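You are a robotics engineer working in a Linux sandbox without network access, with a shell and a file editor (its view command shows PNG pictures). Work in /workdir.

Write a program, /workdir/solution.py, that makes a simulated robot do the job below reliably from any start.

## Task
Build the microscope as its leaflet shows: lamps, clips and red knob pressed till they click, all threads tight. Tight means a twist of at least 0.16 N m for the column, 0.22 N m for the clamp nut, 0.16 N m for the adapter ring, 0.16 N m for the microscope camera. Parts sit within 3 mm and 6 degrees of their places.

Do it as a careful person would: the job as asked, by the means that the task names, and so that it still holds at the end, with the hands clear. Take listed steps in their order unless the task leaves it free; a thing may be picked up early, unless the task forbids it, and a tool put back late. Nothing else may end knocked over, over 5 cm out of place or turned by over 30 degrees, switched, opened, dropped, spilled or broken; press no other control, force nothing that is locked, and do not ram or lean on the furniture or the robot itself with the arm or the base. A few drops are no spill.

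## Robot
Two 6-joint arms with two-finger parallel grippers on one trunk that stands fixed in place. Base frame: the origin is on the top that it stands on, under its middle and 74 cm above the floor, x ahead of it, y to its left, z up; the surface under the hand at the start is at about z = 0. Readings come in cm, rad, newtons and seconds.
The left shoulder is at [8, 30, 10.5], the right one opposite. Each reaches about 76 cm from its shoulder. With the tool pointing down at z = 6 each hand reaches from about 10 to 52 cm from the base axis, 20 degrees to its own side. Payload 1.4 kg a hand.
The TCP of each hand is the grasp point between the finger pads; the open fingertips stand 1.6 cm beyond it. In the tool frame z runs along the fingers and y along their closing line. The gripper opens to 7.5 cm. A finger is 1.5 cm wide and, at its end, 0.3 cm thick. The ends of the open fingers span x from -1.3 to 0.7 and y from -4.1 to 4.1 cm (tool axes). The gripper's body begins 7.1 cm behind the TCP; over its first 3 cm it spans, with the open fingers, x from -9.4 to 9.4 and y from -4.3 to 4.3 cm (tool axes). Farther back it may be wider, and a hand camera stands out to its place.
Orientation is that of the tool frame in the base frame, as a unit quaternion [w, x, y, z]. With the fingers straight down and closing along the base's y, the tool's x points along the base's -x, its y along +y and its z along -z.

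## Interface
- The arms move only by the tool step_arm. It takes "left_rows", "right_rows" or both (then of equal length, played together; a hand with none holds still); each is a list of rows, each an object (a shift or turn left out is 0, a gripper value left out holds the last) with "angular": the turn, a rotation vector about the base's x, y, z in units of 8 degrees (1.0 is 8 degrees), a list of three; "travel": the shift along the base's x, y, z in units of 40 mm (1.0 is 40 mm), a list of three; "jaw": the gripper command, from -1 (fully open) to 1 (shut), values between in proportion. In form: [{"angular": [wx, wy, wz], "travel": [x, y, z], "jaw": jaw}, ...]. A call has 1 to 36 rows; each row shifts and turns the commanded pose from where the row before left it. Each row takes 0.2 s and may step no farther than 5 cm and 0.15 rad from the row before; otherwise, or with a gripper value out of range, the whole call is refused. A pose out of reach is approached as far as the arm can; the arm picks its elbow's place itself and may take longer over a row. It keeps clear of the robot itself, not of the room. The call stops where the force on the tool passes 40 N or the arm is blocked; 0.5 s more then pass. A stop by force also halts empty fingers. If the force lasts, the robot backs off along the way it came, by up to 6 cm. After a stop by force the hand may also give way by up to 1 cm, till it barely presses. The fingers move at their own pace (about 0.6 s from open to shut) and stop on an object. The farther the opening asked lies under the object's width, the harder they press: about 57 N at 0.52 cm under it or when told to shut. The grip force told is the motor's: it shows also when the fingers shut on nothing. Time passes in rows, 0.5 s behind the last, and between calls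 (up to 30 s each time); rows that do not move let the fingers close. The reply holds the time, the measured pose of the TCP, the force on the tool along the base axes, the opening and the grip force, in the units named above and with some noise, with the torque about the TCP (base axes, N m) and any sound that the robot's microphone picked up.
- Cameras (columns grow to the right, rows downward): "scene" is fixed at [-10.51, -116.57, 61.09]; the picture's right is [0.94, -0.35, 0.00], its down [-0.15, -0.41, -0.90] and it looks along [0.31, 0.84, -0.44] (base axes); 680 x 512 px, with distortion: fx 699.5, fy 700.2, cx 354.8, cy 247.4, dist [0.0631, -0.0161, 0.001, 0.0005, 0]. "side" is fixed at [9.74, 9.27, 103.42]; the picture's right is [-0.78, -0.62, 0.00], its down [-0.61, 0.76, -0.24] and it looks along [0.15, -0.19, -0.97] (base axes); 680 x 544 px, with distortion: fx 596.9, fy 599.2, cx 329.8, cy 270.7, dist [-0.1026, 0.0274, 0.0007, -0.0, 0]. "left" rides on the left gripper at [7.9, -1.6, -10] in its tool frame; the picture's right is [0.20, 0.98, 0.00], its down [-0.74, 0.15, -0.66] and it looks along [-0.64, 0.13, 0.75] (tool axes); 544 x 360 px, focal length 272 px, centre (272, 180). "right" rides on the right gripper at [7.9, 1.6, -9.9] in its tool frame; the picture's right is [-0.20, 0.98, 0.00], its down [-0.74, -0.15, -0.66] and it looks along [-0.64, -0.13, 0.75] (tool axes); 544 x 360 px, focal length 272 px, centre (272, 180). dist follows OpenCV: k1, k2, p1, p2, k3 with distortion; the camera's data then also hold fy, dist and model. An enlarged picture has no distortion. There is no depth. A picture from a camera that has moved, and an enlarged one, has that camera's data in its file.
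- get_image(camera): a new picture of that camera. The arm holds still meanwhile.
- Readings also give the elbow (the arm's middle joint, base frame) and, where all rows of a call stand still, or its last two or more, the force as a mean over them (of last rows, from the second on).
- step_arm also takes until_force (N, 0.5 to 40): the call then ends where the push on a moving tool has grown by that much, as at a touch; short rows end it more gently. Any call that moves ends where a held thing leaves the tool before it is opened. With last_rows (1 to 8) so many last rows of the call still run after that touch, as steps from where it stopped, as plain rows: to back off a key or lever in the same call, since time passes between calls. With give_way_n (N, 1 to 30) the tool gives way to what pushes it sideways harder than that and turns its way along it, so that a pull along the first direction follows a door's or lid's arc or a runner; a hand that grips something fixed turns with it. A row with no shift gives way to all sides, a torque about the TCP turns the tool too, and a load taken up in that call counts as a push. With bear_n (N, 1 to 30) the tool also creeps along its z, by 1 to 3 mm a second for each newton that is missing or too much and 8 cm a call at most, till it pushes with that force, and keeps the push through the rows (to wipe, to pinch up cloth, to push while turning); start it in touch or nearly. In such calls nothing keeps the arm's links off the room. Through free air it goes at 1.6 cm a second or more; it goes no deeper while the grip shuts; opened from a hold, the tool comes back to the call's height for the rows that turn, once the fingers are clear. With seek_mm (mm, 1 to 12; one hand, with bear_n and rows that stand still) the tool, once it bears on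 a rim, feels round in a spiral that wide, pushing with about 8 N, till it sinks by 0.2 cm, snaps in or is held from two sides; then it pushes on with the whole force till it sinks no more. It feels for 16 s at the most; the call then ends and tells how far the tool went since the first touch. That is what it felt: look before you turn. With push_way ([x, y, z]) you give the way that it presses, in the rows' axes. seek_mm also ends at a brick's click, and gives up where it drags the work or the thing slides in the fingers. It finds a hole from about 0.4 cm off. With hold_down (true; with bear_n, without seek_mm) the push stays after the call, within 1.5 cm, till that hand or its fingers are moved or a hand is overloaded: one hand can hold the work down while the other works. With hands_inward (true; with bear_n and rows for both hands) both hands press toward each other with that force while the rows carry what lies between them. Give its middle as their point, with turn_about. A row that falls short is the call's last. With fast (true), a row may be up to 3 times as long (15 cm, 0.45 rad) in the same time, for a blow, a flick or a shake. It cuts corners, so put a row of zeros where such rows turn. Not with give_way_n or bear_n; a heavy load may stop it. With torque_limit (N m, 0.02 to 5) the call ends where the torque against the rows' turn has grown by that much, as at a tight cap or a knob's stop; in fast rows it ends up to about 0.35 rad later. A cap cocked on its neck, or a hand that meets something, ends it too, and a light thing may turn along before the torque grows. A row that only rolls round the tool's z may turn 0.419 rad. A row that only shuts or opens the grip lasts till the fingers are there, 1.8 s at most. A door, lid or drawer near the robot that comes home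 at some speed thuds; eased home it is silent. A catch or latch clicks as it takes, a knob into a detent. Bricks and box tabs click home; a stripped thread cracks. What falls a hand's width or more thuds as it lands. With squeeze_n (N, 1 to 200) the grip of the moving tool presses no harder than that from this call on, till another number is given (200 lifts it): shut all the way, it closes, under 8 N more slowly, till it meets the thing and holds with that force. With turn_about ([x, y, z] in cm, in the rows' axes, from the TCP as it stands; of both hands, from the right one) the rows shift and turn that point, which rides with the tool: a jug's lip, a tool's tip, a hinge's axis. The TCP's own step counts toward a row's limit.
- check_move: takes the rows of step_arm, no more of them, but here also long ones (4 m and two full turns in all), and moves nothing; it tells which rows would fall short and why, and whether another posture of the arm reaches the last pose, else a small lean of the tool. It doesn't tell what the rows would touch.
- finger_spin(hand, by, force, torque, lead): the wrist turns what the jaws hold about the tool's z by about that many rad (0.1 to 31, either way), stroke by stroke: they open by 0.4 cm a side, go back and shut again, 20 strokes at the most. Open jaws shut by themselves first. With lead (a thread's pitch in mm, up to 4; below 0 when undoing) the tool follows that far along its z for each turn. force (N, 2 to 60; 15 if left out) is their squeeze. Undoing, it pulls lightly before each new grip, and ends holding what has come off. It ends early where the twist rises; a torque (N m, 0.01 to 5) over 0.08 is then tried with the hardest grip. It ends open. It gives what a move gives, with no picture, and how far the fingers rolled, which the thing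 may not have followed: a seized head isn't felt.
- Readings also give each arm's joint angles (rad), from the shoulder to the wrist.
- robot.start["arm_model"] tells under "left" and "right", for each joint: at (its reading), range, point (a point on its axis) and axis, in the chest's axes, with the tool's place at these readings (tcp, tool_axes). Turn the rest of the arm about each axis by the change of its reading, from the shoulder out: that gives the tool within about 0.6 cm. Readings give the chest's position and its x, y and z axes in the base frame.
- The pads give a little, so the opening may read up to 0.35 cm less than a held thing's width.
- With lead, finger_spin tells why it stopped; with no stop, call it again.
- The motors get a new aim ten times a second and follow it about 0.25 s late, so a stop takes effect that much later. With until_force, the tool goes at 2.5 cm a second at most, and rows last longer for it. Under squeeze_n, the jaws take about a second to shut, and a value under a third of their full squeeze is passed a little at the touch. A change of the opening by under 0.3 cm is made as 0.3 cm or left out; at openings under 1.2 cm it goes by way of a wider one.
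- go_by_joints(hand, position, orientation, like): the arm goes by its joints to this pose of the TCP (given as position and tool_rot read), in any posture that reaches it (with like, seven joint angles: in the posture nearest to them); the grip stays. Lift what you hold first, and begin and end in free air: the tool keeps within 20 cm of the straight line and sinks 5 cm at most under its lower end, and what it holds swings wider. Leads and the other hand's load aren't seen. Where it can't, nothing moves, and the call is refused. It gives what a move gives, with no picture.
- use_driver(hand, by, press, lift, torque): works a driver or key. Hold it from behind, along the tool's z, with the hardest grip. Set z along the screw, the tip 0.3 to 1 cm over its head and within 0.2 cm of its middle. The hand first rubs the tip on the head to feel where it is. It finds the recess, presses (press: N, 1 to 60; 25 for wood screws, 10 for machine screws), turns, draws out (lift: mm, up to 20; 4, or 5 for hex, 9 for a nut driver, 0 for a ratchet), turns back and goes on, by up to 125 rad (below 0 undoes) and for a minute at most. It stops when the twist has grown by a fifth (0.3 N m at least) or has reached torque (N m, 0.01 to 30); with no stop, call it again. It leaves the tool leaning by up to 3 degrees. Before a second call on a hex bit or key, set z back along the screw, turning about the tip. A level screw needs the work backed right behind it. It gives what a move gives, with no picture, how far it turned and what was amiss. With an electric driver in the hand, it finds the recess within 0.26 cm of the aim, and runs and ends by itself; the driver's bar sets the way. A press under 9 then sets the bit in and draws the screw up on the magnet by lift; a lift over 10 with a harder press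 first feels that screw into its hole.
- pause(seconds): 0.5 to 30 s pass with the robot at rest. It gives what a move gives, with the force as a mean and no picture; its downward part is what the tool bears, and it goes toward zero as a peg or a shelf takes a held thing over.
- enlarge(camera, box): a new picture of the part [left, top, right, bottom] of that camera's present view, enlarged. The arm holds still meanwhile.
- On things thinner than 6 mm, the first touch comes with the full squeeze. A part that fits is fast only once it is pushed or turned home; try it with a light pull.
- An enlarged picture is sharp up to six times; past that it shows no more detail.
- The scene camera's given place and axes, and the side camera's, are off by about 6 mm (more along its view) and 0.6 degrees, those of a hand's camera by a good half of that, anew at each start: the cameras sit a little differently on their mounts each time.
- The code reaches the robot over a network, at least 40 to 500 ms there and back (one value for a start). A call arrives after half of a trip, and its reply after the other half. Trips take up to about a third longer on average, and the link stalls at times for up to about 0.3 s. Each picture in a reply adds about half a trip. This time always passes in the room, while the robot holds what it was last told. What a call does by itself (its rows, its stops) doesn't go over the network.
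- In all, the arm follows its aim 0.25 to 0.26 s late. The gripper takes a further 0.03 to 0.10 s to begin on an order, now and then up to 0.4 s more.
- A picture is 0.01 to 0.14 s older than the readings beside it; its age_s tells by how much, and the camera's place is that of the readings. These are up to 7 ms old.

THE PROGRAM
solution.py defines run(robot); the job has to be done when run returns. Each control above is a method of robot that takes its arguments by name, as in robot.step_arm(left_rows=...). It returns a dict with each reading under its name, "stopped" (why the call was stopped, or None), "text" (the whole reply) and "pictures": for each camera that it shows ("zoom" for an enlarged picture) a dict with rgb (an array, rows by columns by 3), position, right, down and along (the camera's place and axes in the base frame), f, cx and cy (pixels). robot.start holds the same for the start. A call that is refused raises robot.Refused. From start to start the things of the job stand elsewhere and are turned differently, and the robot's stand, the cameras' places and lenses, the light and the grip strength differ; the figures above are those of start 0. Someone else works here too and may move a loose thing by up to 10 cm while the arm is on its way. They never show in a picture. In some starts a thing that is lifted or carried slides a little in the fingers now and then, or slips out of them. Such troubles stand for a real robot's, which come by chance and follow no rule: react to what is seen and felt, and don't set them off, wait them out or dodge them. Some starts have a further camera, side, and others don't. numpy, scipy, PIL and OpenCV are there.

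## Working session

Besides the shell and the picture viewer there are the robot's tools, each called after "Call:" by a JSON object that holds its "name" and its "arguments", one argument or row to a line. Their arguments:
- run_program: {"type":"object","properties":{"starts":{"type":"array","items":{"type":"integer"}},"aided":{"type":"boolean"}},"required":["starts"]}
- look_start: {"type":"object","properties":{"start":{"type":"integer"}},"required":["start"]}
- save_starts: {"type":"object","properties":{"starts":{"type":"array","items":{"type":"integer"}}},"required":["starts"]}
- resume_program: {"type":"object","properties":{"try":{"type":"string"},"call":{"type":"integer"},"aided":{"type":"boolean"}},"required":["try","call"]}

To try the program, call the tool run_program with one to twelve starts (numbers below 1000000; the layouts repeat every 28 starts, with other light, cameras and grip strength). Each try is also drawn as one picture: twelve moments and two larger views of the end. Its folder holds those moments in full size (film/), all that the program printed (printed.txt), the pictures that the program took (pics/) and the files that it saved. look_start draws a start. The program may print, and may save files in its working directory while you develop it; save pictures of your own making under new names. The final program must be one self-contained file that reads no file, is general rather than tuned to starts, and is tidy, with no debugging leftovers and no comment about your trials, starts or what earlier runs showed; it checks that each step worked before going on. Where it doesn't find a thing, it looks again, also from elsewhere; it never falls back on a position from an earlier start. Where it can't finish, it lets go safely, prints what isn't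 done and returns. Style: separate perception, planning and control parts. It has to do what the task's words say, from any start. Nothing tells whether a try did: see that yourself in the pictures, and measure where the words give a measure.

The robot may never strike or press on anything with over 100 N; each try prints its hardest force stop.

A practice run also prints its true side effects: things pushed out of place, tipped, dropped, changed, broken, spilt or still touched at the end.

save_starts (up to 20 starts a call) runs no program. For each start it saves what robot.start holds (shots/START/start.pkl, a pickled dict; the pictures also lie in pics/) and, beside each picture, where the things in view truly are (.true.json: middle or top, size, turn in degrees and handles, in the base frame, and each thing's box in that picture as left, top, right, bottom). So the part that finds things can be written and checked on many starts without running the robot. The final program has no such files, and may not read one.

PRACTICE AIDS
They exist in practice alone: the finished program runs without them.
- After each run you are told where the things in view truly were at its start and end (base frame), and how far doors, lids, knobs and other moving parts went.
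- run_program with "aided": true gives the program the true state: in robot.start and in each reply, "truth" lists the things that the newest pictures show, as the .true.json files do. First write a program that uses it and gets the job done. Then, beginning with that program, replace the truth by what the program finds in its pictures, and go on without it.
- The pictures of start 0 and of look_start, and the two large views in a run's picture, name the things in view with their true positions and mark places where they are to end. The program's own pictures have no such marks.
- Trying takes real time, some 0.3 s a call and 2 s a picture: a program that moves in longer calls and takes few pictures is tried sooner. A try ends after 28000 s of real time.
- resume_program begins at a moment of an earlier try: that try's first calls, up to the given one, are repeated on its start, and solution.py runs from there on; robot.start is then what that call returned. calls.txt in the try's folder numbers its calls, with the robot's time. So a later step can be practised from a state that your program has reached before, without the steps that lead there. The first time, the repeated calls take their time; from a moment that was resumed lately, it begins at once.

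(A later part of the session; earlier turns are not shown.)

```bash
cd /workdir && cat src/f_find.py src/g_plan.py
```

```text
from e_belief import *

# =====================================================================================
# Perception, part 3: searching a picture for a thing whose place is not known.
# =====================================================================================

PICTURE, FOCAL = np.array([544, 360]), 272.4
WORK_AREA = ((9.0, 53.0), (-58.0, 37.0))


class Paint:
    """Spots on a shape and round it, with the colour that the shape has there."""

    def __init__(self, view, shape, place, around=(), most=14):
        eye, middle = view.camera[:3, 3], apply(place, shape.middle)
        corners = view.project(apply(place, shape.skin(1.0)))
        low, high = corners.min(0), corners.max(0)
        step = np.sqrt(np.prod(high - low)) / 36
        grid = np.stack(np.meshgrid(*[np.arange(a - 6 * step, b + 6 * step, step) for a, b in zip(low, high)]), -1)
        rays = view.rays(grid.reshape(-1, 2))
        length, which, colour = cast([(shape, place), *around], eye, rays)
        tone = np.log(colour + 25).astype(np.float32)
        picture, own, near = tone.reshape(*grid.shape[:2], 3), (which == 0).reshape(grid.shape[:2]), np.ones((3, 3), np.uint8)
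        even = (cv2.dilate(picture, near) - cv2.erode(picture, near)).max(2) < 0.3
        inner = np.flatnonzero(cv2.erode(np.uint8(own), near) & even)
        apart = cv2.distanceTransform(np.uint8(~own), cv2.DIST_L2, 3).ravel()
        outer = np.flatnonzero((apart > 2.5) & (apart < 4.5) & (which < 0))
        hue = np.round((tone[inner, 0] - tone[inner, 2]) / 0.8) + 5 * (colour[inner].max(1) < 90)
        groups = sorted([inner[hue == h] for h in np.unique(hue)], key=len, reverse=True)
        groups = [g for g in groups if len(g) > 0.03 * len(inner)]
        random = np.random.default_rng(0)
        groups = [random.permutation(g)[:most if i == 0 else most // 3] for i, g in enumerate(groups)]
        groups.append(random.permutation(outer)[:most // 2])
        spots = np.concatenate(groups)
        depth = np.where(which[spots] == 0, length[spots], np.linalg.norm(middle - eye))
        self.points = apply(inv(place), eye + depth[:, None] * rays[spots])
        self.group = np.repeat(np.arange(len(groups)), [len(g) for g in groups])
        self.tone, self.around = tone[spots], self.group == len(groups) - 1
        self.tone[self.around] = np.median(tone[groups[0]], axis=0)

    def agreement(self, view, pixels, free):
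        """How well, from 0 to 1, the picture has these colours at the pixels (..., spot, 2) that are free."""
        miss = view.sample(pixels) - self.tone
        light = miss.mean(-1)
        hue = ((miss - light[..., None]) ** 2).sum(-1) / (0.17 + 0.3 * self.tone.std(1)) ** 2
        like = np.exp(-0.5 * (hue + (np.maximum(np.abs(light + 0.05) - 0.3, 0) / 0.2) ** 2))
        shares = [((like * free)[..., self.group == g].sum(-1) + 0.25) / (free[..., self.group == g].sum(-1) + 0.5)
                  for g in range(self.group.max() + 1)]
        merit = shares[0] * (1 - 0.5 * shares[-1])
        for share in shares[1:-1] if self.around.any() else ():
            merit = merit * (0.5 + 0.5 * share)
        return merit


def free_map(view, things):
    """A coarse picture that is 1 where no thing is in the way."""
    grid = np.stack(np.meshgrid(*[np.arange(2, n, 4) for n in view.size]), -1)
    free = cast(things, view.camera[:3, 3], view.rays(grid.reshape(-1, 2)))[1] < 0
    return cv2.erode(np.uint8(free.reshape(grid.shape[:2])), np.ones((2, 2)))


def is_free(view, free, pixels):
    cells = np.clip((pixels + 0.5) * free.shape[::-1] / view.size, 0, np.subtract(free.shape[::-1], 1)).astype(int)
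    return view.inside(pixels, 1) & (free[cells[..., 1], cells[..., 0]] > 0)


def scan(view, shape, rests, area, free, most=3):
    """The likeliest places of a shape in a view; rests are the poses that it may have over a point of the table."""
    eye = view.camera[:3, 3]
    step = max(0.1 * shape.reach, 0.18)
    spots = np.stack(np.meshgrid(*[np.arange(*span, step) for span in area], [0.0]), -1).reshape(-1, 3)
    lifted = spots + EZ * apply(rests[0], shape.middle)[2]
    spots = spots[is_free(view, free, view.project(lifted)) & (unit(eye - lifted)[:, 2] > 0.35)]
    if not len(spots):
        return []
    centre = spots[np.linalg.norm(spots - np.median(spots, axis=0), axis=1).argmin()]
    small = view.reduced(int(np.clip(0.9 * step / view.pixel_size(centre), 1, 6)))
    rests = [shifted(rest, -apply(rest, shape.middle) * (1, 1, 0)) for rest in rests]
    hopes = []
    for index, rest in enumerate(rests):
        if index % 6 == 0:
            paint = Paint(view, shape, shifted(rests[min(index + 3, len(rests) - 1)], centre))
        pixels = small.project(apply(rest, paint.points) + spots[:, None])
        shown = is_free(small, free, pixels)
        merit = paint.agreement(small, pixels, shown) * np.minimum(shown.mean(1) / 0.7, 1) ** 2
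        hopes += [(merit[i], index, spots[i]) for i in np.argsort(-merit)[:600] if merit[i] > 0.15]
    bunches = {}
    for merit, index, spot in sorted(hopes, key=lambda hope: -hope[0])[:1200]:
        bunches.setdefault((index // 6, *np.round(spot[:2] / 7)), []).append((merit, shifted(rests[index], spot)))
    peaks = []
    for bunch in list(bunches.values())[:12]:
        outline = Outline(small, shape, bunch[0][1], most=80)
        if len(outline.points) >= 12:
            pixels = small.project(np.array([apply(place, outline.points) for _, place in bunch]))
            merits = outline.response(pixels).mean(1) * np.sqrt([merit for merit, _ in bunch])
            peaks.append((merits.max(), bunch[merits.argmax()][1]))
    best = []
    for merit, place in sorted(peaks, key=lambda peak: -peak[0]):
        if all(gap(place, other)[0] > 1.0 or gap(place, other)[1] > 0.4 for _, other in best):
            best.append((merit, place))
    return [place for merit, place in best[:most] if merit > 0.6 * best[0][0]]


def in_plane(place, shift, yaw, height=0.02, tilt=0.15):
    """Covariance of a thing that stands on something level."""
    turn = carry(pose(turn=place[:3, :3].T))
    return turn @ spread((shift, shift, height), (tilt, tilt, yaw)) @ turn.T


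def likeness(fit, shape, around=()):
    """How much, from 0 to 1, a fit looks like the thing itself."""
    if fit.count < 20:
        return 0.0
    view, paint = fit.view, Paint(fit.view, shape, fit.place, [*around, *fit.view.hidden_by], 45)
    pixels = view.project(apply(fit.place, paint.points))
    skin = apply(fit.place, shape.skin(1.0))
    skin = skin[thinned(len(skin), 150)]
    shown = view.inside(view.project(skin)).mean() * share_seen(view.camera[:3, 3], skin, [*around, *view.hidden_by])
    return (fit.share * np.sqrt(paint.agreement(view, pixels, view.inside(pixels)))
            * min(1, shown / (0.6 if shape.reach > 10 else 0.8)))


class Eyes:
    """Takes pictures with the hands' cameras and keeps the belief in step with them."""

    def __init__(self, robot, belief):
        self.robot, self.belief, self.hints = robot, belief, {}

    def view(self, picture, hand):
        belief = self.belief
        return View(picture, hand, belief.place(hand + " eye"), belief.hand_things(hand) + belief.arm_things(OTHER[hand]))

    def picture(self, hand):
        return self.view(self.robot.get_image(camera=hand)["pictures"][hand], hand)

    def close_up(self, hand, points, margin=1.0):
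        """An enlarged picture round some points."""
        local = apply(inv(self.belief.place(hand + " eye")), points)
        pixels = PICTURE / 2 + FOCAL * local[:, :2] / np.maximum(local[:, 2:], 1)
        size = np.ptp(pixels, axis=0) + 2 * margin * FOCAL / max(local[:, 2].min(), 5)
        size = PICTURE * np.clip((size / PICTURE).max(), 1 / 5, 1)
        if size[0] > 0.8 * PICTURE[0]:
            return self.picture(hand)
        corner = np.clip((pixels.min(0) + pixels.max(0) - size) / 2, 0, PICTURE - size)
        reply = self.robot.enlarge(camera=hand, box=[int(a) for a in (*corner, *(corner + size))])
        return self.view(reply["pictures"]["zoom"], hand)

    def fit(self, view, name, shape=None, **options):
        belief, eye = self.belief, view.hand + " eye"
        view.camera = belief.place(eye)
        view.hidden_by = belief.hand_things(view.hand) + belief.arm_things(OTHER[view.hand])
        if name.endswith("fingers"):
            view.hidden_by = view.hidden_by[1:]
        return Fit(view, shape or shape_of(name), belief.place(name), belief.doubt(name, eye),
                   belief.things([name]), **options)

    def accept(self, name, fit):
        view = fit.view
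        self.belief.fuse(name, view.hand + " eye", inv(view.camera) @ fit.place, fit.information, fit.pull)

    def measure(self, view, name, least=0.62):
        """Fit a known thing in a view and take the result in if it is sound."""
        fit = self.fit(view, name)
        fit.sound = fit.count >= 25 and fit.share >= least and fit.surprise < 5.5
        if fit.sound:
            self.accept(name, fit)
        return fit

    def measure_fingers(self, view):
        name, opening = view.hand + " fingers", self.belief.opening[view.hand]
        fit = self.fit(view, name, fingers_shape(round(opening, 2)), rim_only=True)
        if fit.share > 0.75 and fit.surprise < 5.5:
            self.accept(name, fit)

    def measure_all(self, view):
        """Fit the known things that a view shows fairly large, the surest first."""
        belief = self.belief
        shown = [name for name in belief.names()
                 if view.inside(view.project(apply(belief.place(name), shape_of(name).middle)), -20)
                 and shape_of(name).reach > 12 * view.pixel_size(belief.place(name)[:3, 3])]
        return {name: self.measure(view, name, 0.7) for name in sorted(shown, key=lambda n: -shape_of(n).reach)}

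    def search(self, view, name, rests=None, area=WORK_AREA, sure=0.62):
        """Look for a thing anywhere in a view; an unsure sighting is kept as a hint."""
        belief, eye = self.belief, view.hand + " eye"
        shape = SHAPES["full tray"] if name == "tray" else shape_of(name)
        if rests is None:
            middle, wide = ON_TABLE[name]
            rests = [upright(0, 0, 0, yaw * DEG) for yaw in np.arange(middle - wide, middle + wide + 1, 6)]
        view.camera, others = belief.place(eye), belief.things([name])
        trials = []
        for place in scan(view, shape, rests, area, free_map(view, view.hidden_by + others)):
            belief.put(name, place, in_plane(place, 0.1 * shape.reach + 0.2, 4))
            if not any(other.distance(at, apply(place, shape.skin(1.0)), 0) < -0.35 for other, at in others):
                fit = self.fit(view, name, shape)
                trials.append((likeness(fit, shape, others), fit))
            belief.forget(name)
        merit, fit = max(trials, key=lambda trial: trial[0], default=(0, None))
        if merit > max(0.3, self.hints.get(name, (0,))[0]):
            self.hints[name] = merit, apply(fit.place, shape.middle)
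        if merit < sure:
            return False
        place = min(rests, key=lambda rest: gap(rest, fit.place)[1])
        place = shifted(turned(place, EZ * rotvec(fit.place @ inv(place))[2], place[:3, 3]), fit.place[:3, 3] * (1, 1, 0))
        belief.put(name, place, in_plane(place, 5, 8))
        self.accept(name, fit)
        self.hints.pop(name, None)
        if name == "tray":
            for part, local in ON_TRAY.items():
                belief.put(part, local, spread((0.15, 0.15, 0.03), 2.5 if "lamp" in part else (0.5, 0.5, 2.5)), "tray")
        return True
from f_find import *

# =====================================================================================
# Planning, part 1: clearance, paths and viewpoints.  Joints and poses are the true ones.
# =====================================================================================

JOINT_LEVER = np.array([42.0, 42.0, 34.0, 22.0, 18.0, 10.0])
JOINT_MARGIN = 0.05


class Trouble(Exception):
    """A step that did not come off."""


class NoWay(Trouble):
    """A move that can't be planned."""


@lru_cache(1)
def keep_out():
    """Points that fence off the robot's mast, the leaflets at the back and the bench to the left."""
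    up, along = np.mgrid[0:30:0.9, -34:60:0.9].reshape(2, -1)
    leaflets = np.c_[np.where(along < 34, 51.0, 47.0) + 0.6 * up, along, up][(along < 15) | (along > 34)]
    others = Shape(box((13, 60), (37, 62), (0, 3.5), BLACK), box((50.5, 60), (14, 37), (0, 5), BLACK),
                   rod(5.0, (0, 8), BLACK), rod(2.8, (8, 60), BLACK))
    return np.vstack([leaflets, others.skin(0.9)])


class Body:
    """Balls that stand for a hand and what it holds, bunched for a quick first test."""

    def __init__(self, points, radii):
        self.points, self.radii = points, np.broadcast_to(radii, len(points))
        self.bunch = np.unique(np.floor(points / 4), axis=0, return_inverse=True)[1].ravel()
        members = [self.bunch == i for i in range(self.bunch.max() + 1)]
        self.middles = np.array([points[m].mean(0) for m in members])
        self.reaches = np.array([(np.linalg.norm(points[m] - middle, axis=1) + self.radii[m]).max()
                                 for m, middle in zip(members, self.middles)])

    def holding(self, shape, place):
        skin = apply(place, shape.skin(0.5))
        return Body(np.vstack([self.points, skin]), np.r_[self.radii, np.full(len(skin), 0.05)])


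@lru_cache(64)
def hand_body(hand, opening):
    fingers = fingers_shape(opening)
    tips, roots = fingers.skin(0.4), fingers.skin(0.9)
    groups = [(tips[tips[:, 2] > -1.0], 0.03), (roots[roots[:, 2] <= -1.0], 0.15),
              (palm_shape(opening).skin(1.3), 0.3), (camera_shape(hand).skin(1.0), 0.2)]
    return Body(np.vstack([p for p, _ in groups]), np.concatenate([np.full(len(p), r) for p, r in groups]))


def segment_distance(points, a, b):
    s = np.clip((points - a) @ (b - a) / ((b - a) @ (b - a)), 0, 1)
    return np.linalg.norm(points - a - s[:, None] * (b - a), axis=1)


class Room:
    """All that one arm has to keep clear of."""

    def __init__(self, belief, hand, leave_out=(), extra=(), other_arm=True, swept=(), apart=1.5):
        self.belief, self.hand = belief, hand
        things = belief.things([*leave_out, *belief.held(hand)])
        points = [keep_out(), *[apply(place, shape.skin(0.3 if shape.reach < 11 else 0.4)) for shape, place in things],
                  *[apply(place, shape.skin(0.9)) for shape, place in extra]]
        self.trees = [(cKDTree(np.vstack(points), balanced_tree=False, compact_nodes=False), 0.0)]
        if other_arm:
            points = [apply(place, shape.skin(1.3)) for shape, place in [*belief.arm_things(OTHER[hand]), *swept]]
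            self.trees.append((cKDTree(np.vstack(points), balanced_tree=False, compact_nodes=False), apart))

    def body(self, opening=None):
        """The hand as it is now, with what it holds."""
        belief = self.belief
        body = hand_body(self.hand, round(belief.opening[self.hand] if opening is None else opening, 1))
        for name in belief.held(self.hand):
            body = body.holding(shape_of(name), inv(belief.place(self.hand)) @ belief.place(name))
        return body

    def reach(self, tool, margin=JOINT_MARGIN):
        """Joints for a tool pose, or None where the arm doesn't get there with some joint travel to spare."""
        q = joints_for(self.hand, tool)
        if joint_room(q) < 0 or joint_room(self.belief.errors[self.hand].read_joints(q)) < margin:
            return None
        return q

    def clearance(self, q, body, limit=3.0):
        tool, joints, _ = chain(self.hand, q)
        middles, points = apply(tool, body.middles), apply(tool, body.points)
        own = np.minimum(segment_distance(middles, joints[0], joints[1]) - 4.6,
                         segment_distance(middles, joints[1], joints[2]) - 3.8) - 0.6 * body.reaches
        links = np.vstack([np.linspace(joints[1], joints[2], 8)[2:], np.linspace(joints[2], joints[3], 9)[1:], joints[4]])
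        lens = apply(tool, camera_stalk(self.hand)[1:])
        least = min(limit, own.min(), segment_distance(lens, joints[2], joints[3])[0] - 4.6, (points[:, 2] - body.radii).min())
        for tree, apart in self.trees:
            def distances(spots, radii):
                return tree.query(spots, distance_upper_bound=max(least + apart, 0) + np.max(radii))[0] - radii - apart

            near = (distances(middles, body.reaches) < least)[body.bunch]
            least = min(least, distances(links, LINK_RADIUS).min())
            if near.any():
                least = min(least, distances(points[near], body.radii[near]).min())
        return least

    def sweep(self, a, b, body):
        """How far any point of the hand goes, about, between two postures."""
        corners = body.middles[thinned(len(body.middles), 12)]
        tracks = np.array([apply(chain(self.hand, q)[0], corners) for q in np.linspace(a, b, 3)])
        return np.linalg.norm(np.diff(tracks, axis=0), axis=2).sum(0).max() * 1.1 + 1e-3

    def path(self, start, goal, body):
        """Postures from start to goal between which the arm can go straight by its joints."""
        ends = [(q, self.clearance(q, body) - 0.15) for q in (start, goal)]
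        random = np.random.default_rng(0)
        for wanted, count in ((2.2, 50), (1.8, 150), (1.0, 400)):
            def spare(q):
                need = min(wanted, *[c + 0.1 * np.linalg.norm((q - end) * JOINT_LEVER) for end, c in ends])
                return self.clearance(q, body, wanted + 2.5) - need

            def passable(a, b):
                length, s = self.sweep(a, b, body), 0.0
                while s < 1:
                    room = spare(a + s * (b - a))
                    if room < 0:
                        return False
                    s += (room + 0.25 * wanted) / length
                return True

            if passable(start, goal):
                return [start, goal]
            nodes = [start, goal] + [q for q in self.waypoints(start, goal, count, random) if spare(q) > 0.2]
            lengths = np.linalg.norm((np.array(nodes)[:, None] - nodes) * JOINT_LEVER, axis=2) ** 1.15 + 2
            checked = set()
            for _ in range(2 * count):
                before = dijkstra(lengths, indices=1, return_predecessors=True)[1]
                route = [0]
                while route[-1] != 1 and route[-1] >= 0:
                    route.append(before[route[-1]])
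                if route[-1] < 0:
                    break
                for i, j in zip(route, route[1:]):
                    if (i, j) not in checked and not passable(nodes[i], nodes[j]):
                        lengths[i, j] = lengths[j, i] = 0
                        break
                    checked.add((i, j))
                else:
                    return [nodes[i] for i in route]
        raise NoWay(f"no free path for the {self.hand} arm")

    def waypoints(self, start, goal, count, random):
        """Postures to route through: the ends raised or drawn back, and random ones round the direct way."""
        found = []
        for q in (start, goal):
            tool = chain(self.hand, q)[0]
            found += [self.reach(shifted(tool, far * way)) for far in (2.5, 6) for way in (EZ, -tool[:3, 2])]
        for _ in range(count):
            s, wide = np.clip(random.uniform(-0.3, 1.3), 0, 1), random.uniform(0.1, 1)
            q = start + s * (goal - start) + wide * random.normal((0, -0.25, -0.1, -0.1, 0, 0), (0.2, 0.3, 0.3, 0.3, 0.25, 0.3))
            found.append(np.clip(q, JOINT_LOW + 0.12, JOINT_HIGH - 0.12))
        return [q for q in found if q is not None and knuckle_out(self.hand, q) > 7]


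def knuckle_out(hand, q):
    _, joints, axes = chain(hand, q)
    return (joints[4] - joints[0]) @ np.cross(axes[1], EZ)


def effort(a, b):
    return np.linalg.norm((a - b) * JOINT_LEVER)


def viewpoint(room, points, distance, dislike, things=(), tried=()):
    """A posture from which the hand's camera sees some points; dislike rates directions from them to the eye."""
    belief, hand, target = room.belief, room.hand, np.mean(points, axis=0)
    now, mount, body = belief.errors[hand].true_joints(), belief.local[hand + " eye"], room.body()
    options = []
    for heading in np.arange(0, 360, 15) * DEG:
        for lean in np.arange(-50, 71, 10) * DEG:
            turn = tool_turn(heading, lean)
            for column in (0, -0.55, 0.55):
                ray = unit((column, -0.3, 1))
                way = -turn @ mount[:3, :3] @ ray
                rating = dislike(way) + sum(3 * max(0, way @ old - 0.8) / 0.2 for old in tried)
                for far in (0.85, 1, 1.2, 1.5, 1.9) if rating < 9 else ():
                    q = joints_for(hand, pose(target - turn @ apply(mount, ray * far * distance), turn))
                    if joint_room(q) > 0.12:
                        options.append((rating + 2 * abs(far - 1) + abs(column) + effort(q, now) / 60, q))
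    best, least = None, np.inf
    for cost, q in sorted(options, key=lambda option: option[0]):
        if cost >= least:
            break
        if knuckle_out(hand, q) > 8 and room.clearance(q, body) > 2.0:
            cost += 4 * (1 - share_seen(apply(chain(hand, q)[0], mount[:3, 3]), np.array(points), things))
            if cost < least:
                best, least = q, cost
    if best is None:
        raise NoWay(f"no viewpoint for the {hand} camera")
    return best
```

```bash
cd /workdir && cat src/h_grasp.py src/i_control.py
```

```text
from g_plan import *

# =====================================================================================
# Planning, part 2: where each part belongs, and how to hold it on its way there.
# =====================================================================================

PAD = np.array([(x, 0, z) for x in np.arange(-2.5, 0.6, 0.1) for z in np.arange(-0.8, 1.45, 0.1)
                if x > -0.57 - 0.86 * (1.44 - z)])
LEANS = np.arange(-84, 91, 7) * DEG


class Grip:
    """Two opposite faces of a part: their distance, the heights they span, and the fingertips' height.

    Flat faces are met with the hand heading along them; round ones (along is None) from any side.
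    A spare grip serves to move the part about, but not to put it home."""

    def __init__(self, width, span, tip, at=(0, 0), along=None, leeway=0, cost=0.0, spare=False):
        self.width, self.span, self.tip, self.at, self.cost, self.spare = width, span, tip, at, cost, spare
        self.opening, self.ajar = min(width + 1.3, OPEN), min(width + 0.9, OPEN)
        self.round_about = self.opening if along is None else OPEN
        self.headings = DEG * (np.arange(0, 360, 12) if along is None else
                               np.add.outer((along, along + 180), np.arange(-leeway, leeway + 1, 12)).ravel())

    def tool(self, heading, lean):
        """The tool's pose in the part's frame."""
        turn = tool_turn(heading, lean)
        pad = PAD @ turn.T
        height = pad[:, 2] - pad[:, 2].min() + self.tip
        middle = pad[(height >= self.span[0]) & (height <= self.span[1])].mean(0)
        return pose((*(self.at - middle[:2]), self.tip - pad[:, 2].min()), turn)


class Part:
    """joint tells how the part is joined to its host, and seat is its pose on that.

    Heights over the seat: depth is where it first meets the host, and rest where it stops before it is pressed or
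    screwed; from slide it may go the rest of the way by itself.  The first lead of its way down is a loose fit.
    lift is how far it has to rise out of its holder, and play how far its yaw may be off (None: any yaw will do)."""

    def __init__(self, joint, host, seat, depth, grips, rest=0.0, slide=0.0, lead=0.0, lift=0.0, play=None, weight=0.0):
        self.joint, self.host, self.seat, self.depth, self.grips = joint, host, upright(*seat), depth, grips
        self.rest, self.slide, self.lead, self.lift, self.weight = rest, slide, lead, lift, weight
        self.any_yaw, self.play = play is None, np.inf if play is None else play * DEG


def on_stud(z, grips, joint="loose", **options):
    return Part(joint, "base", (*COLUMN_AT, z), 22.56 - z, grips, **options)


def on_shaft(z, grips, **options):
    return on_stud(z, grips, lead=1.7, **options)


def far_ring(width, height, tip):
    return Grip(width, (0, height), tip, (0, -ARM_LENGTH), cost=0.5, spare=True)


PARTS = {
    "knob": Part("click", "base", (*KNOB_AT, 2.28), 1.04, [Grip(2.22, (0, 1.55), 0.4)], rest=0.24),
    "plate": Part("loose", "base", (*STAGE_AT, 2.0), 0.5, [Grip(5.98, (0, 0.56), -0.1), Grip(5.98, (0, 0.56), 0.25, cost=2)],
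                  slide=0.5, lift=0.3),
    **{f"clip {i + 1}": Part("click", "base", (*at, 2.87), 0.7, [Grip(1.14, (0.2, 1.15), 0.42, along=90, leeway=48)],
                             rest=0.1, lift=0.7, play=3) for i, at in enumerate(CLIPS_AT)},
    **{f"lamp {i + 1}": Part("click", "base", (*at, 3.19), 1.0, [Grip(1.5, (0, 2.3), 0.95)], rest=0.2, lift=1.0, play=3)
       for i, at in enumerate(LAMPS_AT)},
    "column": Part("thread", "base", (*COLUMN_AT, 2.58), 1.47,
                   [Grip(2.0, (5, 18), z, cost=0.01 * z) for z in (7, 10, 13, 15.5)], rest=0.6, lift=2.0, weight=3.5),
    "collar": on_shaft(7.57, [Grip(3.56, (0, 1.18), 0.25)], slide=11),
    "lamp bracket": on_shaft(8.77, [Grip(3.4, (0, 1.96), 0.25), far_ring(6.6, 0.95, 0.25)], slide=10, play=0.8),
    "spacer": on_shaft(10.77, [Grip(3.0, (0, 4.47), z) for z in (1.2, 2.6)], slide=8),
    "ring light": Part("loose", "lamp bracket", (0, -ARM_LENGTH, 0.28), 0.67, [Grip(5.6, (0, 2.19), 0.95)]),
    "focus arm": on_shaft(15.27, [Grip(3.6, (0, 3.96), z) for z in (0.8, 2.0)] + [far_ring(5.2, 2.96, 0.8)],
                          slide=3, play=0.8, weight=2.0),
    "screen bracket": on_shaft(19.27, [Grip(3.4, (0, 1.56), 0.25)]
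                               + [Grip(2.3, (0, 1.76), 0.25, (x, 0), 0, spare=True) for x in (7, 9.5, 12)], play=0.8),
    "washer": on_stud(20.87, [Grip(3.0, (0, 0.28), -0.3)], slide=0.6, lift=0.5),
    "nut": on_stud(21.17, [Grip(3.6, (0.8, 2.1), 0.5)], "thread", rest=0.6),
    "lens": Part("loose", "focus arm", (0, -ARM_LENGTH, -3.01), 5.97, [Grip(3.42, (6.5, 8.89), 6.75)], weight=2.0),
    "adapter": Part("thread", "lens", (0, 0, 8.89), 0.57, [Grip(3.6, (0, 1.78), 0.25)], rest=0.35),
    "camera": Part("thread", "adapter", (0, 0, 1.78), 0.57,
                   [Grip(4.64, (0.95, 4.18), z, along=a) for a in (0, 90) for z in (1.2, 2.2)], rest=0.35),
    "monitor": Part("loose", "screen bracket", (9.47, 0, 0.66), 1.1,
                    [Grip(1.4, (0, 7.15), z, (x, 0), 0, cost=0.05 * abs(x))
                     for x in (-4.3, -2, 2, 4.3) for z in (2.5, 3.5, 4.5, 5.4)], lift=1.5, play=3, weight=1.5),
}


def seat_of(belief, name, z=0.0, yaw=0.0):
    return belief.place(PARTS[name].host) @ PARTS[name].seat @ upright(0, 0, z, yaw)


def least_clearance(room, tools, body, limit=1.0):
    """The least clearance over some tool poses; -1 if one is out of reach."""
    postures = [room.reach(tool) for tool in tools]
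    if any(q is None for q in postures):
        return -1.0
    least = limit
    for q in postures:
        least = min(least, room.clearance(q, body, limit))
        if least < 0:
            break
    return least


def way_out(room, tool, body, length=4.5):
    """The pose at the end of the freest straight way out from a tool pose, or None."""
    here, back = least_clearance(room, [tool], body), -tool[:3, 2]
    best, most = None, 0.0
    for far in (length, 0.6 * length, 1.6 * length):
        for way in (back, EZ, unit(back + EZ), unit(back * (1, 1, 0)), unit(back * (1, 1, 0.3))):
            tools = [shifted(tool, s * way) for s in np.linspace(0, far, 2 + int(far / 0.8))[1:]]
            end = least_clearance(room, tools[-1:], body, 1.6) if way.any() else -1
            if end > most + 0.1 and least_clearance(room, tools, body) > min(here - 0.08, 0.35):
                best, most = tools[-1], end
        if most > 1.2:
            break
    return best if most > 0.5 else None


class Putting:
    """How a held part is brought home: its yaw on the seat, how far it slides by itself, and a cost."""

    def __init__(self, room, name, grip, hold, yaw):
        part, self.yaw, self.cost = PARTS[name], yaw, np.inf
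        self.tool = seat_of(room.belief, name, 0, yaw) @ hold
        shut, ajar = (hand_body(room.hand, round(min(grip.width + more, OPEN), 1)) for more in (0, 0.9))
        clear = least_clearance(room, [shifted(self.tool, EZ * (part.depth + 1.0))], shut)
        heights = np.linspace(part.depth, 0, 2 + int(part.depth / 0.8)) if part.slide > 1 else (part.depth, part.slide)
        self.slide = np.inf
        for height in heights if clear > 0.15 else ():
            here = least_clearance(room, [shifted(self.tool, EZ * height)], ajar)
            if here < (0.5 if height > part.slide > 1 or self.slide <= part.slide else 0.03):
                break
            self.slide, clear = height, min(clear, here)
        if self.slide <= part.slide:
            room_left = min(joint_room(room.reach(shifted(self.tool, EZ * z))) for z in (self.slide, part.depth + 1.0))
            self.cost = (tight_cost(clear) + 0.15 * self.slide + 4 * max(0, 0.2 - room_left)
                         + press_cost(room, part, self.tool))


def tight_cost(clearance):
    return 0.25 / (clearance + 0.1)


def press_cost(room, part, tool):
    """A press is firmest where it leaves the soft wrist unloaded."""
    q = room.reach(tool) if part.joint == "click" else None
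    return 0.0 if q is None else 8 * np.linalg.norm(weight_torques(room.hand, q)[3:])


def puttings(room, name, grip, hold):
    """The ways to put a part home that is held so (the tool's pose in its frame), the best first."""
    yaws = [] if grip.spare else np.arange(0, 360, 12) * DEG if PARTS[name].any_yaw else [0.0]
    return sorted([p for p in (Putting(room, name, grip, hold, yaw) for yaw in yaws) if p.cost < np.inf],
                  key=lambda p: p.cost)


class Taking:
    """One way for a hand to hold a part."""

    def __init__(self, hand, grip, heading, lean):
        self.hand, self.grip, self.heading, self.lean = hand, grip, heading, lean
        self.hold, self.body = grip.tool(heading, lean), hand_body(hand, round(grip.opening, 1))

    def cost_at(self, room, place, lift):
        """The cost of taking the part at a place and lifting it; infinite where that can't be done."""
        low, high = room.reach(place @ self.hold), room.reach(shifted(place @ self.hold, EZ * lift))
        clear = -1 if low is None or high is None else room.clearance(low, self.body, 0.6)
        if clear < 0.1:
            return np.inf
        return (tight_cost(clear) + self.grip.cost + 0.5 * abs(self.lean - 20 * DEG) + 4 * max(0, 0.2 - joint_room(high))
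                + 0.1 * np.abs(low[4:] - (np.pi / 2, 0)).sum())


@lru_cache(4)
def all_takings(name):
    """The holds in which the open hand is clear of the part itself."""
    takings = [Taking(hand, grip, heading, lean)
               for hand in SIDE for grip in PARTS[name].grips for lean in LEANS for heading in grip.headings]
    return [t for t in takings if shape_of(name).distance(inv(t.hold), t.body.points, 0.5) > 0.3]


def ranked(pairs):
    """The (cost, choice) pairs that are possible, the cheapest first."""
    return sorted([pair for pair in pairs if pair[0] < np.inf], key=lambda pair: pair[0])


class Planner:
    """Chooses how to get one part from where it is to its seat."""

    def __init__(self, belief, name):
        self.belief, self.name, self.part, self.onward = belief, name, PARTS[name], {}
        self.rooms = {hand: Room(belief, hand, other_arm=False) for hand in SIDE}
        self.without = {hand: Room(belief, hand, [name], other_arm=False) for hand in SIDE}

    def onward_cost(self, taking):
        key = taking.hand, taking.grip, taking.lean, self.part.any_yaw or taking.heading
        if key not in self.onward:
            ways = puttings(self.without[taking.hand], self.name, taking.grip, taking.hold)
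            self.onward[key] = ways[0].cost if ways else np.inf
        return self.onward[key]

    def pickings(self, lift):
        place = self.belief.place(self.name)
        return ranked((t.cost_at(self.rooms[t.hand], place, lift), t) for t in all_takings(self.name))

    def direct(self):
        """Holds that serve from where the part lies all the way to its seat."""
        return ranked((cost + self.onward_cost(t), t) for cost, t in self.pickings(self.part.lift + 1.5))

    def in_place(self):
        """Holds for setting right a part that is on its host already."""
        seat = seat_of(self.belief, self.name, 0, self.part.any_yaw * yaw_of(self.belief.local[self.name]))
        return ranked((cost + t.cost_at(self.without[t.hand], seat, 0)
                       + press_cost(self.without[t.hand], self.part, seat @ t.hold), t) for cost, t in self.pickings(0))

    def finals(self, most, lowest=-np.inf):
        """Some good holds for putting the part home, in which no point of the hand is below a height on the part."""
        takings = [t for t in all_takings(self.name) if apply(t.hold, t.body.points)[:, 2].min() > lowest]
        return some_of(ranked((self.onward_cost(t), t) for t in takings), most)

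    def best_at(self, choices, place, lift):
        return ranked((cost + t.cost_at(self.without[t.hand], place, lift), t) for cost, t in choices)

    def partners(self, first, finals):
        return [(cost, t) for cost, t in finals if t.hand != first.hand and hands_apart(first, t) > 2.4]

    def by_table(self, firsts, seconds, spots):
        """Ways to set the part aside with one of the first holds, so that it can be taken with one of the second."""
        firsts, found = some_of(firsts, 40), []
        skin, tree = shape_of(self.name).skin(1.0), self.without["left"].trees[0][0]
        for spot in spots if seconds else ():
            for yaw in np.arange(0, 360, 30) * DEG:
                place = upright(*spot, 0, yaw)
                if tree.query(apply(place, skin), distance_upper_bound=4)[0].min() > 3:
                    down = self.best_at(firsts, place, 3)
                    up = self.best_at(seconds, place, 3) if down else []
                    found += [(down[0][0] + up[0][0] + 2 / len(up), Detour(down[0][1], place))] if up else []
            if len(found) > 25:
                break
        return found

    def by_hand(self, firsts):
        """Ways to pass the part from one of the first holds to the other hand."""
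        finals, found, random = self.finals(12), [], np.random.default_rng(0)
        partners = {first: self.partners(first, finals) for _, first in firsts}
        firsts = [(cost, first) for cost, first in firsts if partners[first]]
        for _ in range(2000 if firsts else 0):
            place = upright(*random.uniform((16, -32, 6, 0), (42, 26, 18, 2 * np.pi)))
            place = place @ pose(turn=rot(EY * random.uniform(-0.6, 0.6)))
            for cost, first in self.best_at([firsts[i] for i in random.permutation(len(firsts))[:6]], place, 1)[:1]:
                for more, final in self.best_at(partners[first], place, 1)[:1]:
                    postures = {t.hand: joints_for(t.hand, place @ t.hold) for t in (first, final)}
                    bodies = {t.hand: t.body.holding(shape_of(self.name), inv(t.hold)) for t in (first, final)}
                    if min(arms_apart(self.belief, postures),
                           *[self.without[hand].clearance(postures[hand], bodies[hand]) for hand in SIDE]) > 2.0:
                        found.append((cost + more + 0.3 * tilt_of(place), Detour(first, place, final)))
            if len(found) > 25:
                break
        return found

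    def detours(self, firsts, spots):
        """Ways to get from one of the first holds to a final one, if need be by table and then from hand to hand."""
        found = self.by_table(firsts, self.finals(90, 0.13), spots) + self.by_hand(firsts)
        if not found:
            finals = self.finals(6)
            givers = [(0.0, t) for t in all_takings(self.name) if abs(t.lean - 0.2) < 0.5 and self.partners(t, finals)]
            found = self.by_table(firsts, [givers[i] for i in thinned(len(givers), 90)], spots)
        return ranked(found)


class Detour:
    """A change of hold: the first hold brings the part to a place, on the table or within the taker's reach."""

    def __init__(self, first, place, taker=None):
        self.first, self.place, self.taker = first, place, taker


def some_of(choices, most):
    """A sample of the better choices."""
    return [choices[i] for i in thinned(min(len(choices), 5 * most), most)]


def hands_apart(first, second):
    points = apply(inv(first.hold) @ second.hold, second.body.points)
    opening = round(first.grip.opening, 1)
    return min(shape.distance(np.eye(4), points, 5.0)
               for shape in (fingers_shape(opening), palm_shape(opening), camera_shape(first.hand)))


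def arms_apart(belief, postures):
    points = np.vstack([apply(place, shape.skin(1.3)) for shape, place in belief.arm_things("left", postures["left"])])
    return min(shape.distance(place, points, 5.0) for shape, place in belief.arm_things("right", postures["right"]))


class Turning:
    """The longest clockwise stroke that a hand can make round a seated part: its first heading and its length."""

    def __init__(self, room, name, grip, lean):
        self.hand, self.grip, self.lean = room.hand, grip, lean
        seat, body = seat_of(room.belief, name), hand_body(room.hand, round(grip.round_about, 1))
        headings = -np.arange(0, 360, 6) * DEG
        tools = [seat @ grip.tool(heading, lean) for heading in headings]
        free = [room.reach(tool, 0.1) is not None and room.reach(shifted(tool, EZ), 0.07) is not None
                and least_clearance(room, [tool], body) > 0.5 for tool in tools]
        runs = [next((n for n in range(len(free)) if not free[(i + n) % len(free)]), len(free)) for i in range(len(free))]
        self.heading, self.length = headings[np.argmax(runs)], min(max(runs) - 1, 24) * 6 * DEG
        self.heading -= (max(runs) - 1) * 3 * DEG - self.length / 2
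        self.cost = grip.cost + 0.5 * abs(lean - 30 * DEG) - self.length


def turnings(belief, name, hands=tuple(SIDE)):
    """The ways to turn a part on its thread, the best first."""
    found = []
    for hand in hands:
        room = Room(belief, hand, [name], other_arm=False)
        for grip in PARTS[name].grips:
            for lean in LEANS[LEANS > 0][::2]:
                skin = hand_body(hand, round(grip.round_about, 1)).points
                if all(shape_of(name).distance(upright(0, 0, 0, yaw), apply(grip.tool(0, lean), skin), 1.0) > 0.3
                       for yaw in (0, np.pi / 4)):
                    found.append(Turning(room, name, grip, lean))
    return sorted(found, key=lambda turning: turning.cost)
from h_grasp import *

# =====================================================================================
# Control: the arms' moves.  Poses are true ones and are turned into readings here.
# =====================================================================================

STIFFNESS = np.array([80.0, 80.0, 80.0, 10.0, 10.0, 10.0])
MOST_TRIM = np.array([0.9, 0.9, 1.3, 0.05, 0.05, 0.05])


def offset(a, b):
    """Shift and turn from pose b to pose a, along the base's axes."""
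    return np.r_[a[:3, 3] - b[:3, 3], rotvec(a[:3, :3] @ b[:3, :3].T)]


def row(a, b):
    return {"travel": ((b[:3, 3] - a[:3, 3]) / 4).tolist(),
            "angular": (rotvec(b[:3, :3] @ a[:3, :3].T) / (8 * DEG)).tolist()}


def in_steps(poses, step, turn):
    """The poses, filled in so that each lies within a step and a turn of the one before."""
    fine = poses[:1]
    for a, b in zip(poses, poses[1:]):
        distance, angle = gap(a, b)
        count = int(max(distance / step, angle / min(turn, 0.145))) + 1
        fine += [blend(a, b, (i + 1) / count) for i in range(count)]
    return fine


class Arm:
    """The joints are springs: aim is the pose that they pull toward, trim makes up for their friction."""

    def __init__(self, robot, belief, hand):
        self.robot, self.belief, self.hand, self.error = robot, belief, hand, belief.errors[hand]
        self.reply, self.sounds = None, ""
        self.read(robot.start)
        self.aim, self.trim, self.weight = self.reading, np.zeros(6), 0.0

    def read(self, reply):
        self.reply = reply
        self.sounds += "".join(line[6:] for line in reply["text"].splitlines() if line.startswith("heard:"))
        for hand in SIDE:
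            if hand + "_joint angles" in reply:
                self.belief.read_joints(hand, np.delete(reply[hand + "_joint angles"], 2))
                self.belief.opening[hand] = float(np.clip(reply[hand + "_finger_gap"], 0, OPEN))

    @property
    def joints(self):
        return self.error.true_joints()

    @property
    def tool(self):
        return self.belief.place(self.hand)

    @property
    def reading(self):
        return chain(self.hand, self.error.q)[0]

    @property
    def force(self):
        return np.array(self.reply.get(self.hand + "_mean force", self.reply[self.hand + "_ft_force"]))

    def twist(self, about):
        """The torque (N m) that resists a clockwise turn about an upright axis through a point."""
        return self.reply[self.hand + "_ft_torque"][2] + np.cross(self.tool[:3, 3] - about, self.reply[self.hand + "_ft_force"])[2] / 100

    def aim_for(self, q, push=0.0):
        """The aim that brings the arm to a posture and has it push straight down there (N)."""
        q = self.error.read_joints(q) + (push - self.weight) * weight_torques(self.hand, q) / STIFFNESS
        aim = chain(self.hand, q)[0]
        trimmed = joints_for(self.hand, pose(aim[:3, 3] + self.trim[:3], rot(self.trim[3:]) @ aim[:3, :3]))
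        return chain(self.hand, np.clip(q if trimmed is None else trimmed, JOINT_LOW + 0.005, JOINT_HIGH - 0.005))[0]

    def send(self, aims, step=4.8, turn=0.145, rest=0, **options):
        """Lead the aim through some poses; tells why the arm was stopped, or None."""
        aims = in_steps([self.aim, *aims], step, turn)
        aims += aims[-1:] * rest
        for first in range(0, len(aims) - 1, 36):
            some = aims[first:first + 37]
            rows = [row(a, b) for a, b in zip(some, some[1:])]
            self.read(self.robot.step_arm(**{self.hand + "_rows": rows}, **options))
            self.aim = some[-1]
            if self.reply["stopped"]:
                self.aim, self.trim = self.reading, np.zeros(6)
                return self.reply["stopped"]
            short = re.search(r"out of reach.*?row (\d+): (.*?); short by ([\d.]+) cm and ([\d.]+) rad", self.reply["text"])
            if short:
                last, asked = some[int(short[1]) - 1:int(short[1]) + 1]
                distance, angle = gap(last, asked)
                self.aim = blend(asked, last, min(1, (float(short[3]) + 20 * float(short[4])) / (distance + 20 * angle + 1e-6)))
                return short[2]
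        return None

    def follow(self, path, room, body):
        """Go along a path of postures, slowly where there is little room."""
        aims, pace, self.trim = [], 0.8, np.zeros(6)
        for a, b in zip(path, path[1:]):
            length, s = room.sweep(a, b, body), 0.0
            turn = sum(gap(*[chain(self.hand, a + t * (b - a))[0] for t in ts])[1] for ts in ((0, 0.5), (0.5, 1)))
            while s < 1:
                clear = room.clearance(a + s * (b - a), body, 4.0)
                pace = np.clip(min(pace + 1.0, 0.7 + 0.9 * clear, 1.0 + 0.6 * (1 - s) * length), 0.8, 4.0)
                s = min(1.0, s + min(pace / length, 0.12 / (turn + 1e-6)))
                aims.append(self.aim_for(a + s * (b - a)))
        return self.send(aims)

    def go(self, goal, room):
        """Go to a posture by a free path.  Where an empty hand comes to rest tells where the robot truly aims."""
        body = room.body()
        stopped = self.follow(room.path(self.joints, goal, body), room, body)
        if stopped:
            raise Trouble(f"the {self.hand} arm was stopped on its way: {stopped}")
        if not self.belief.held(self.hand):
            self.aim = blend(self.aim, self.reading, 0.5)

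    def posture(self, tool):
        q = joints_for(self.hand, tool)
        if q is None:
            raise Trouble(f"out of the {self.hand} arm's reach")
        return q

    def line(self, *tools, step=1.0, push=0.0, **options):
        """Go straight through some tool poses."""
        stopped = self.send([self.aim_for(self.posture(tool), push) for tool in tools], step, 0.08 * step, **options)
        if stopped:
            raise Trouble(f"the {self.hand} hand was stopped: {stopped}")

    def correct(self, tool, gain=0.9):
        """Aim beyond a pose by as much as friction has kept the arm from it."""
        self.trim = np.zeros(6)
        trim = offset(self.aim, self.aim_for(self.joints)) - (1 - gain) * offset(tool, self.tool)
        self.trim = np.clip(trim, -MOST_TRIM, MOST_TRIM)
        self.line(tool, step=0.7)

    def relax(self):
        """Stop pushing and bearing, and stay."""
        self.weight, self.trim = 0.0, np.zeros(6)
        self.send([self.aim_for(self.joints)], step=1.2)

    def wiggle(self, tool, radius, push):
        circle = [radius * np.array([np.cos(a), np.sin(a), 0]) for a in np.arange(13) * np.pi / 3]
        self.line(*[shifted(tool, by) for by in circle], tool, push=push, rest=1)

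    def settle(self, tool, within=0.1, tries=3):
        self.line(tool, step=0.7)
        for _ in range(tries):
            distance, angle = gap(self.tool, tool)
            if distance > within or angle > 0.8 * DEG:
                self.correct(tool)

    def bear(self, q, start, end):
        """Raise or lower the downward push that the arm makes in a posture."""
        pushes = np.linspace(start, end, 2 + int(abs(end - start) / 2.5))[1:]
        return self.send([self.aim_for(q, push) for push in pushes], rest=3)

    def jaws(self, command, **options):
        self.read(self.robot.step_arm(**{self.hand + "_rows": [{"jaw": float(np.clip(command, -1, 1))}]}, **options))
        if self.reply["stopped"]:
            self.aim, self.trim = self.reading, np.zeros(6)
        return self.belief.opening[self.hand]

    def open(self, opening):
        if abs(opening - self.belief.opening[self.hand]) > 0.15:
            self.jaws(1 - 2 * opening / OPEN)

    def shut(self, force=200):
        return self.jaws(1.0, squeeze_n=force)
```

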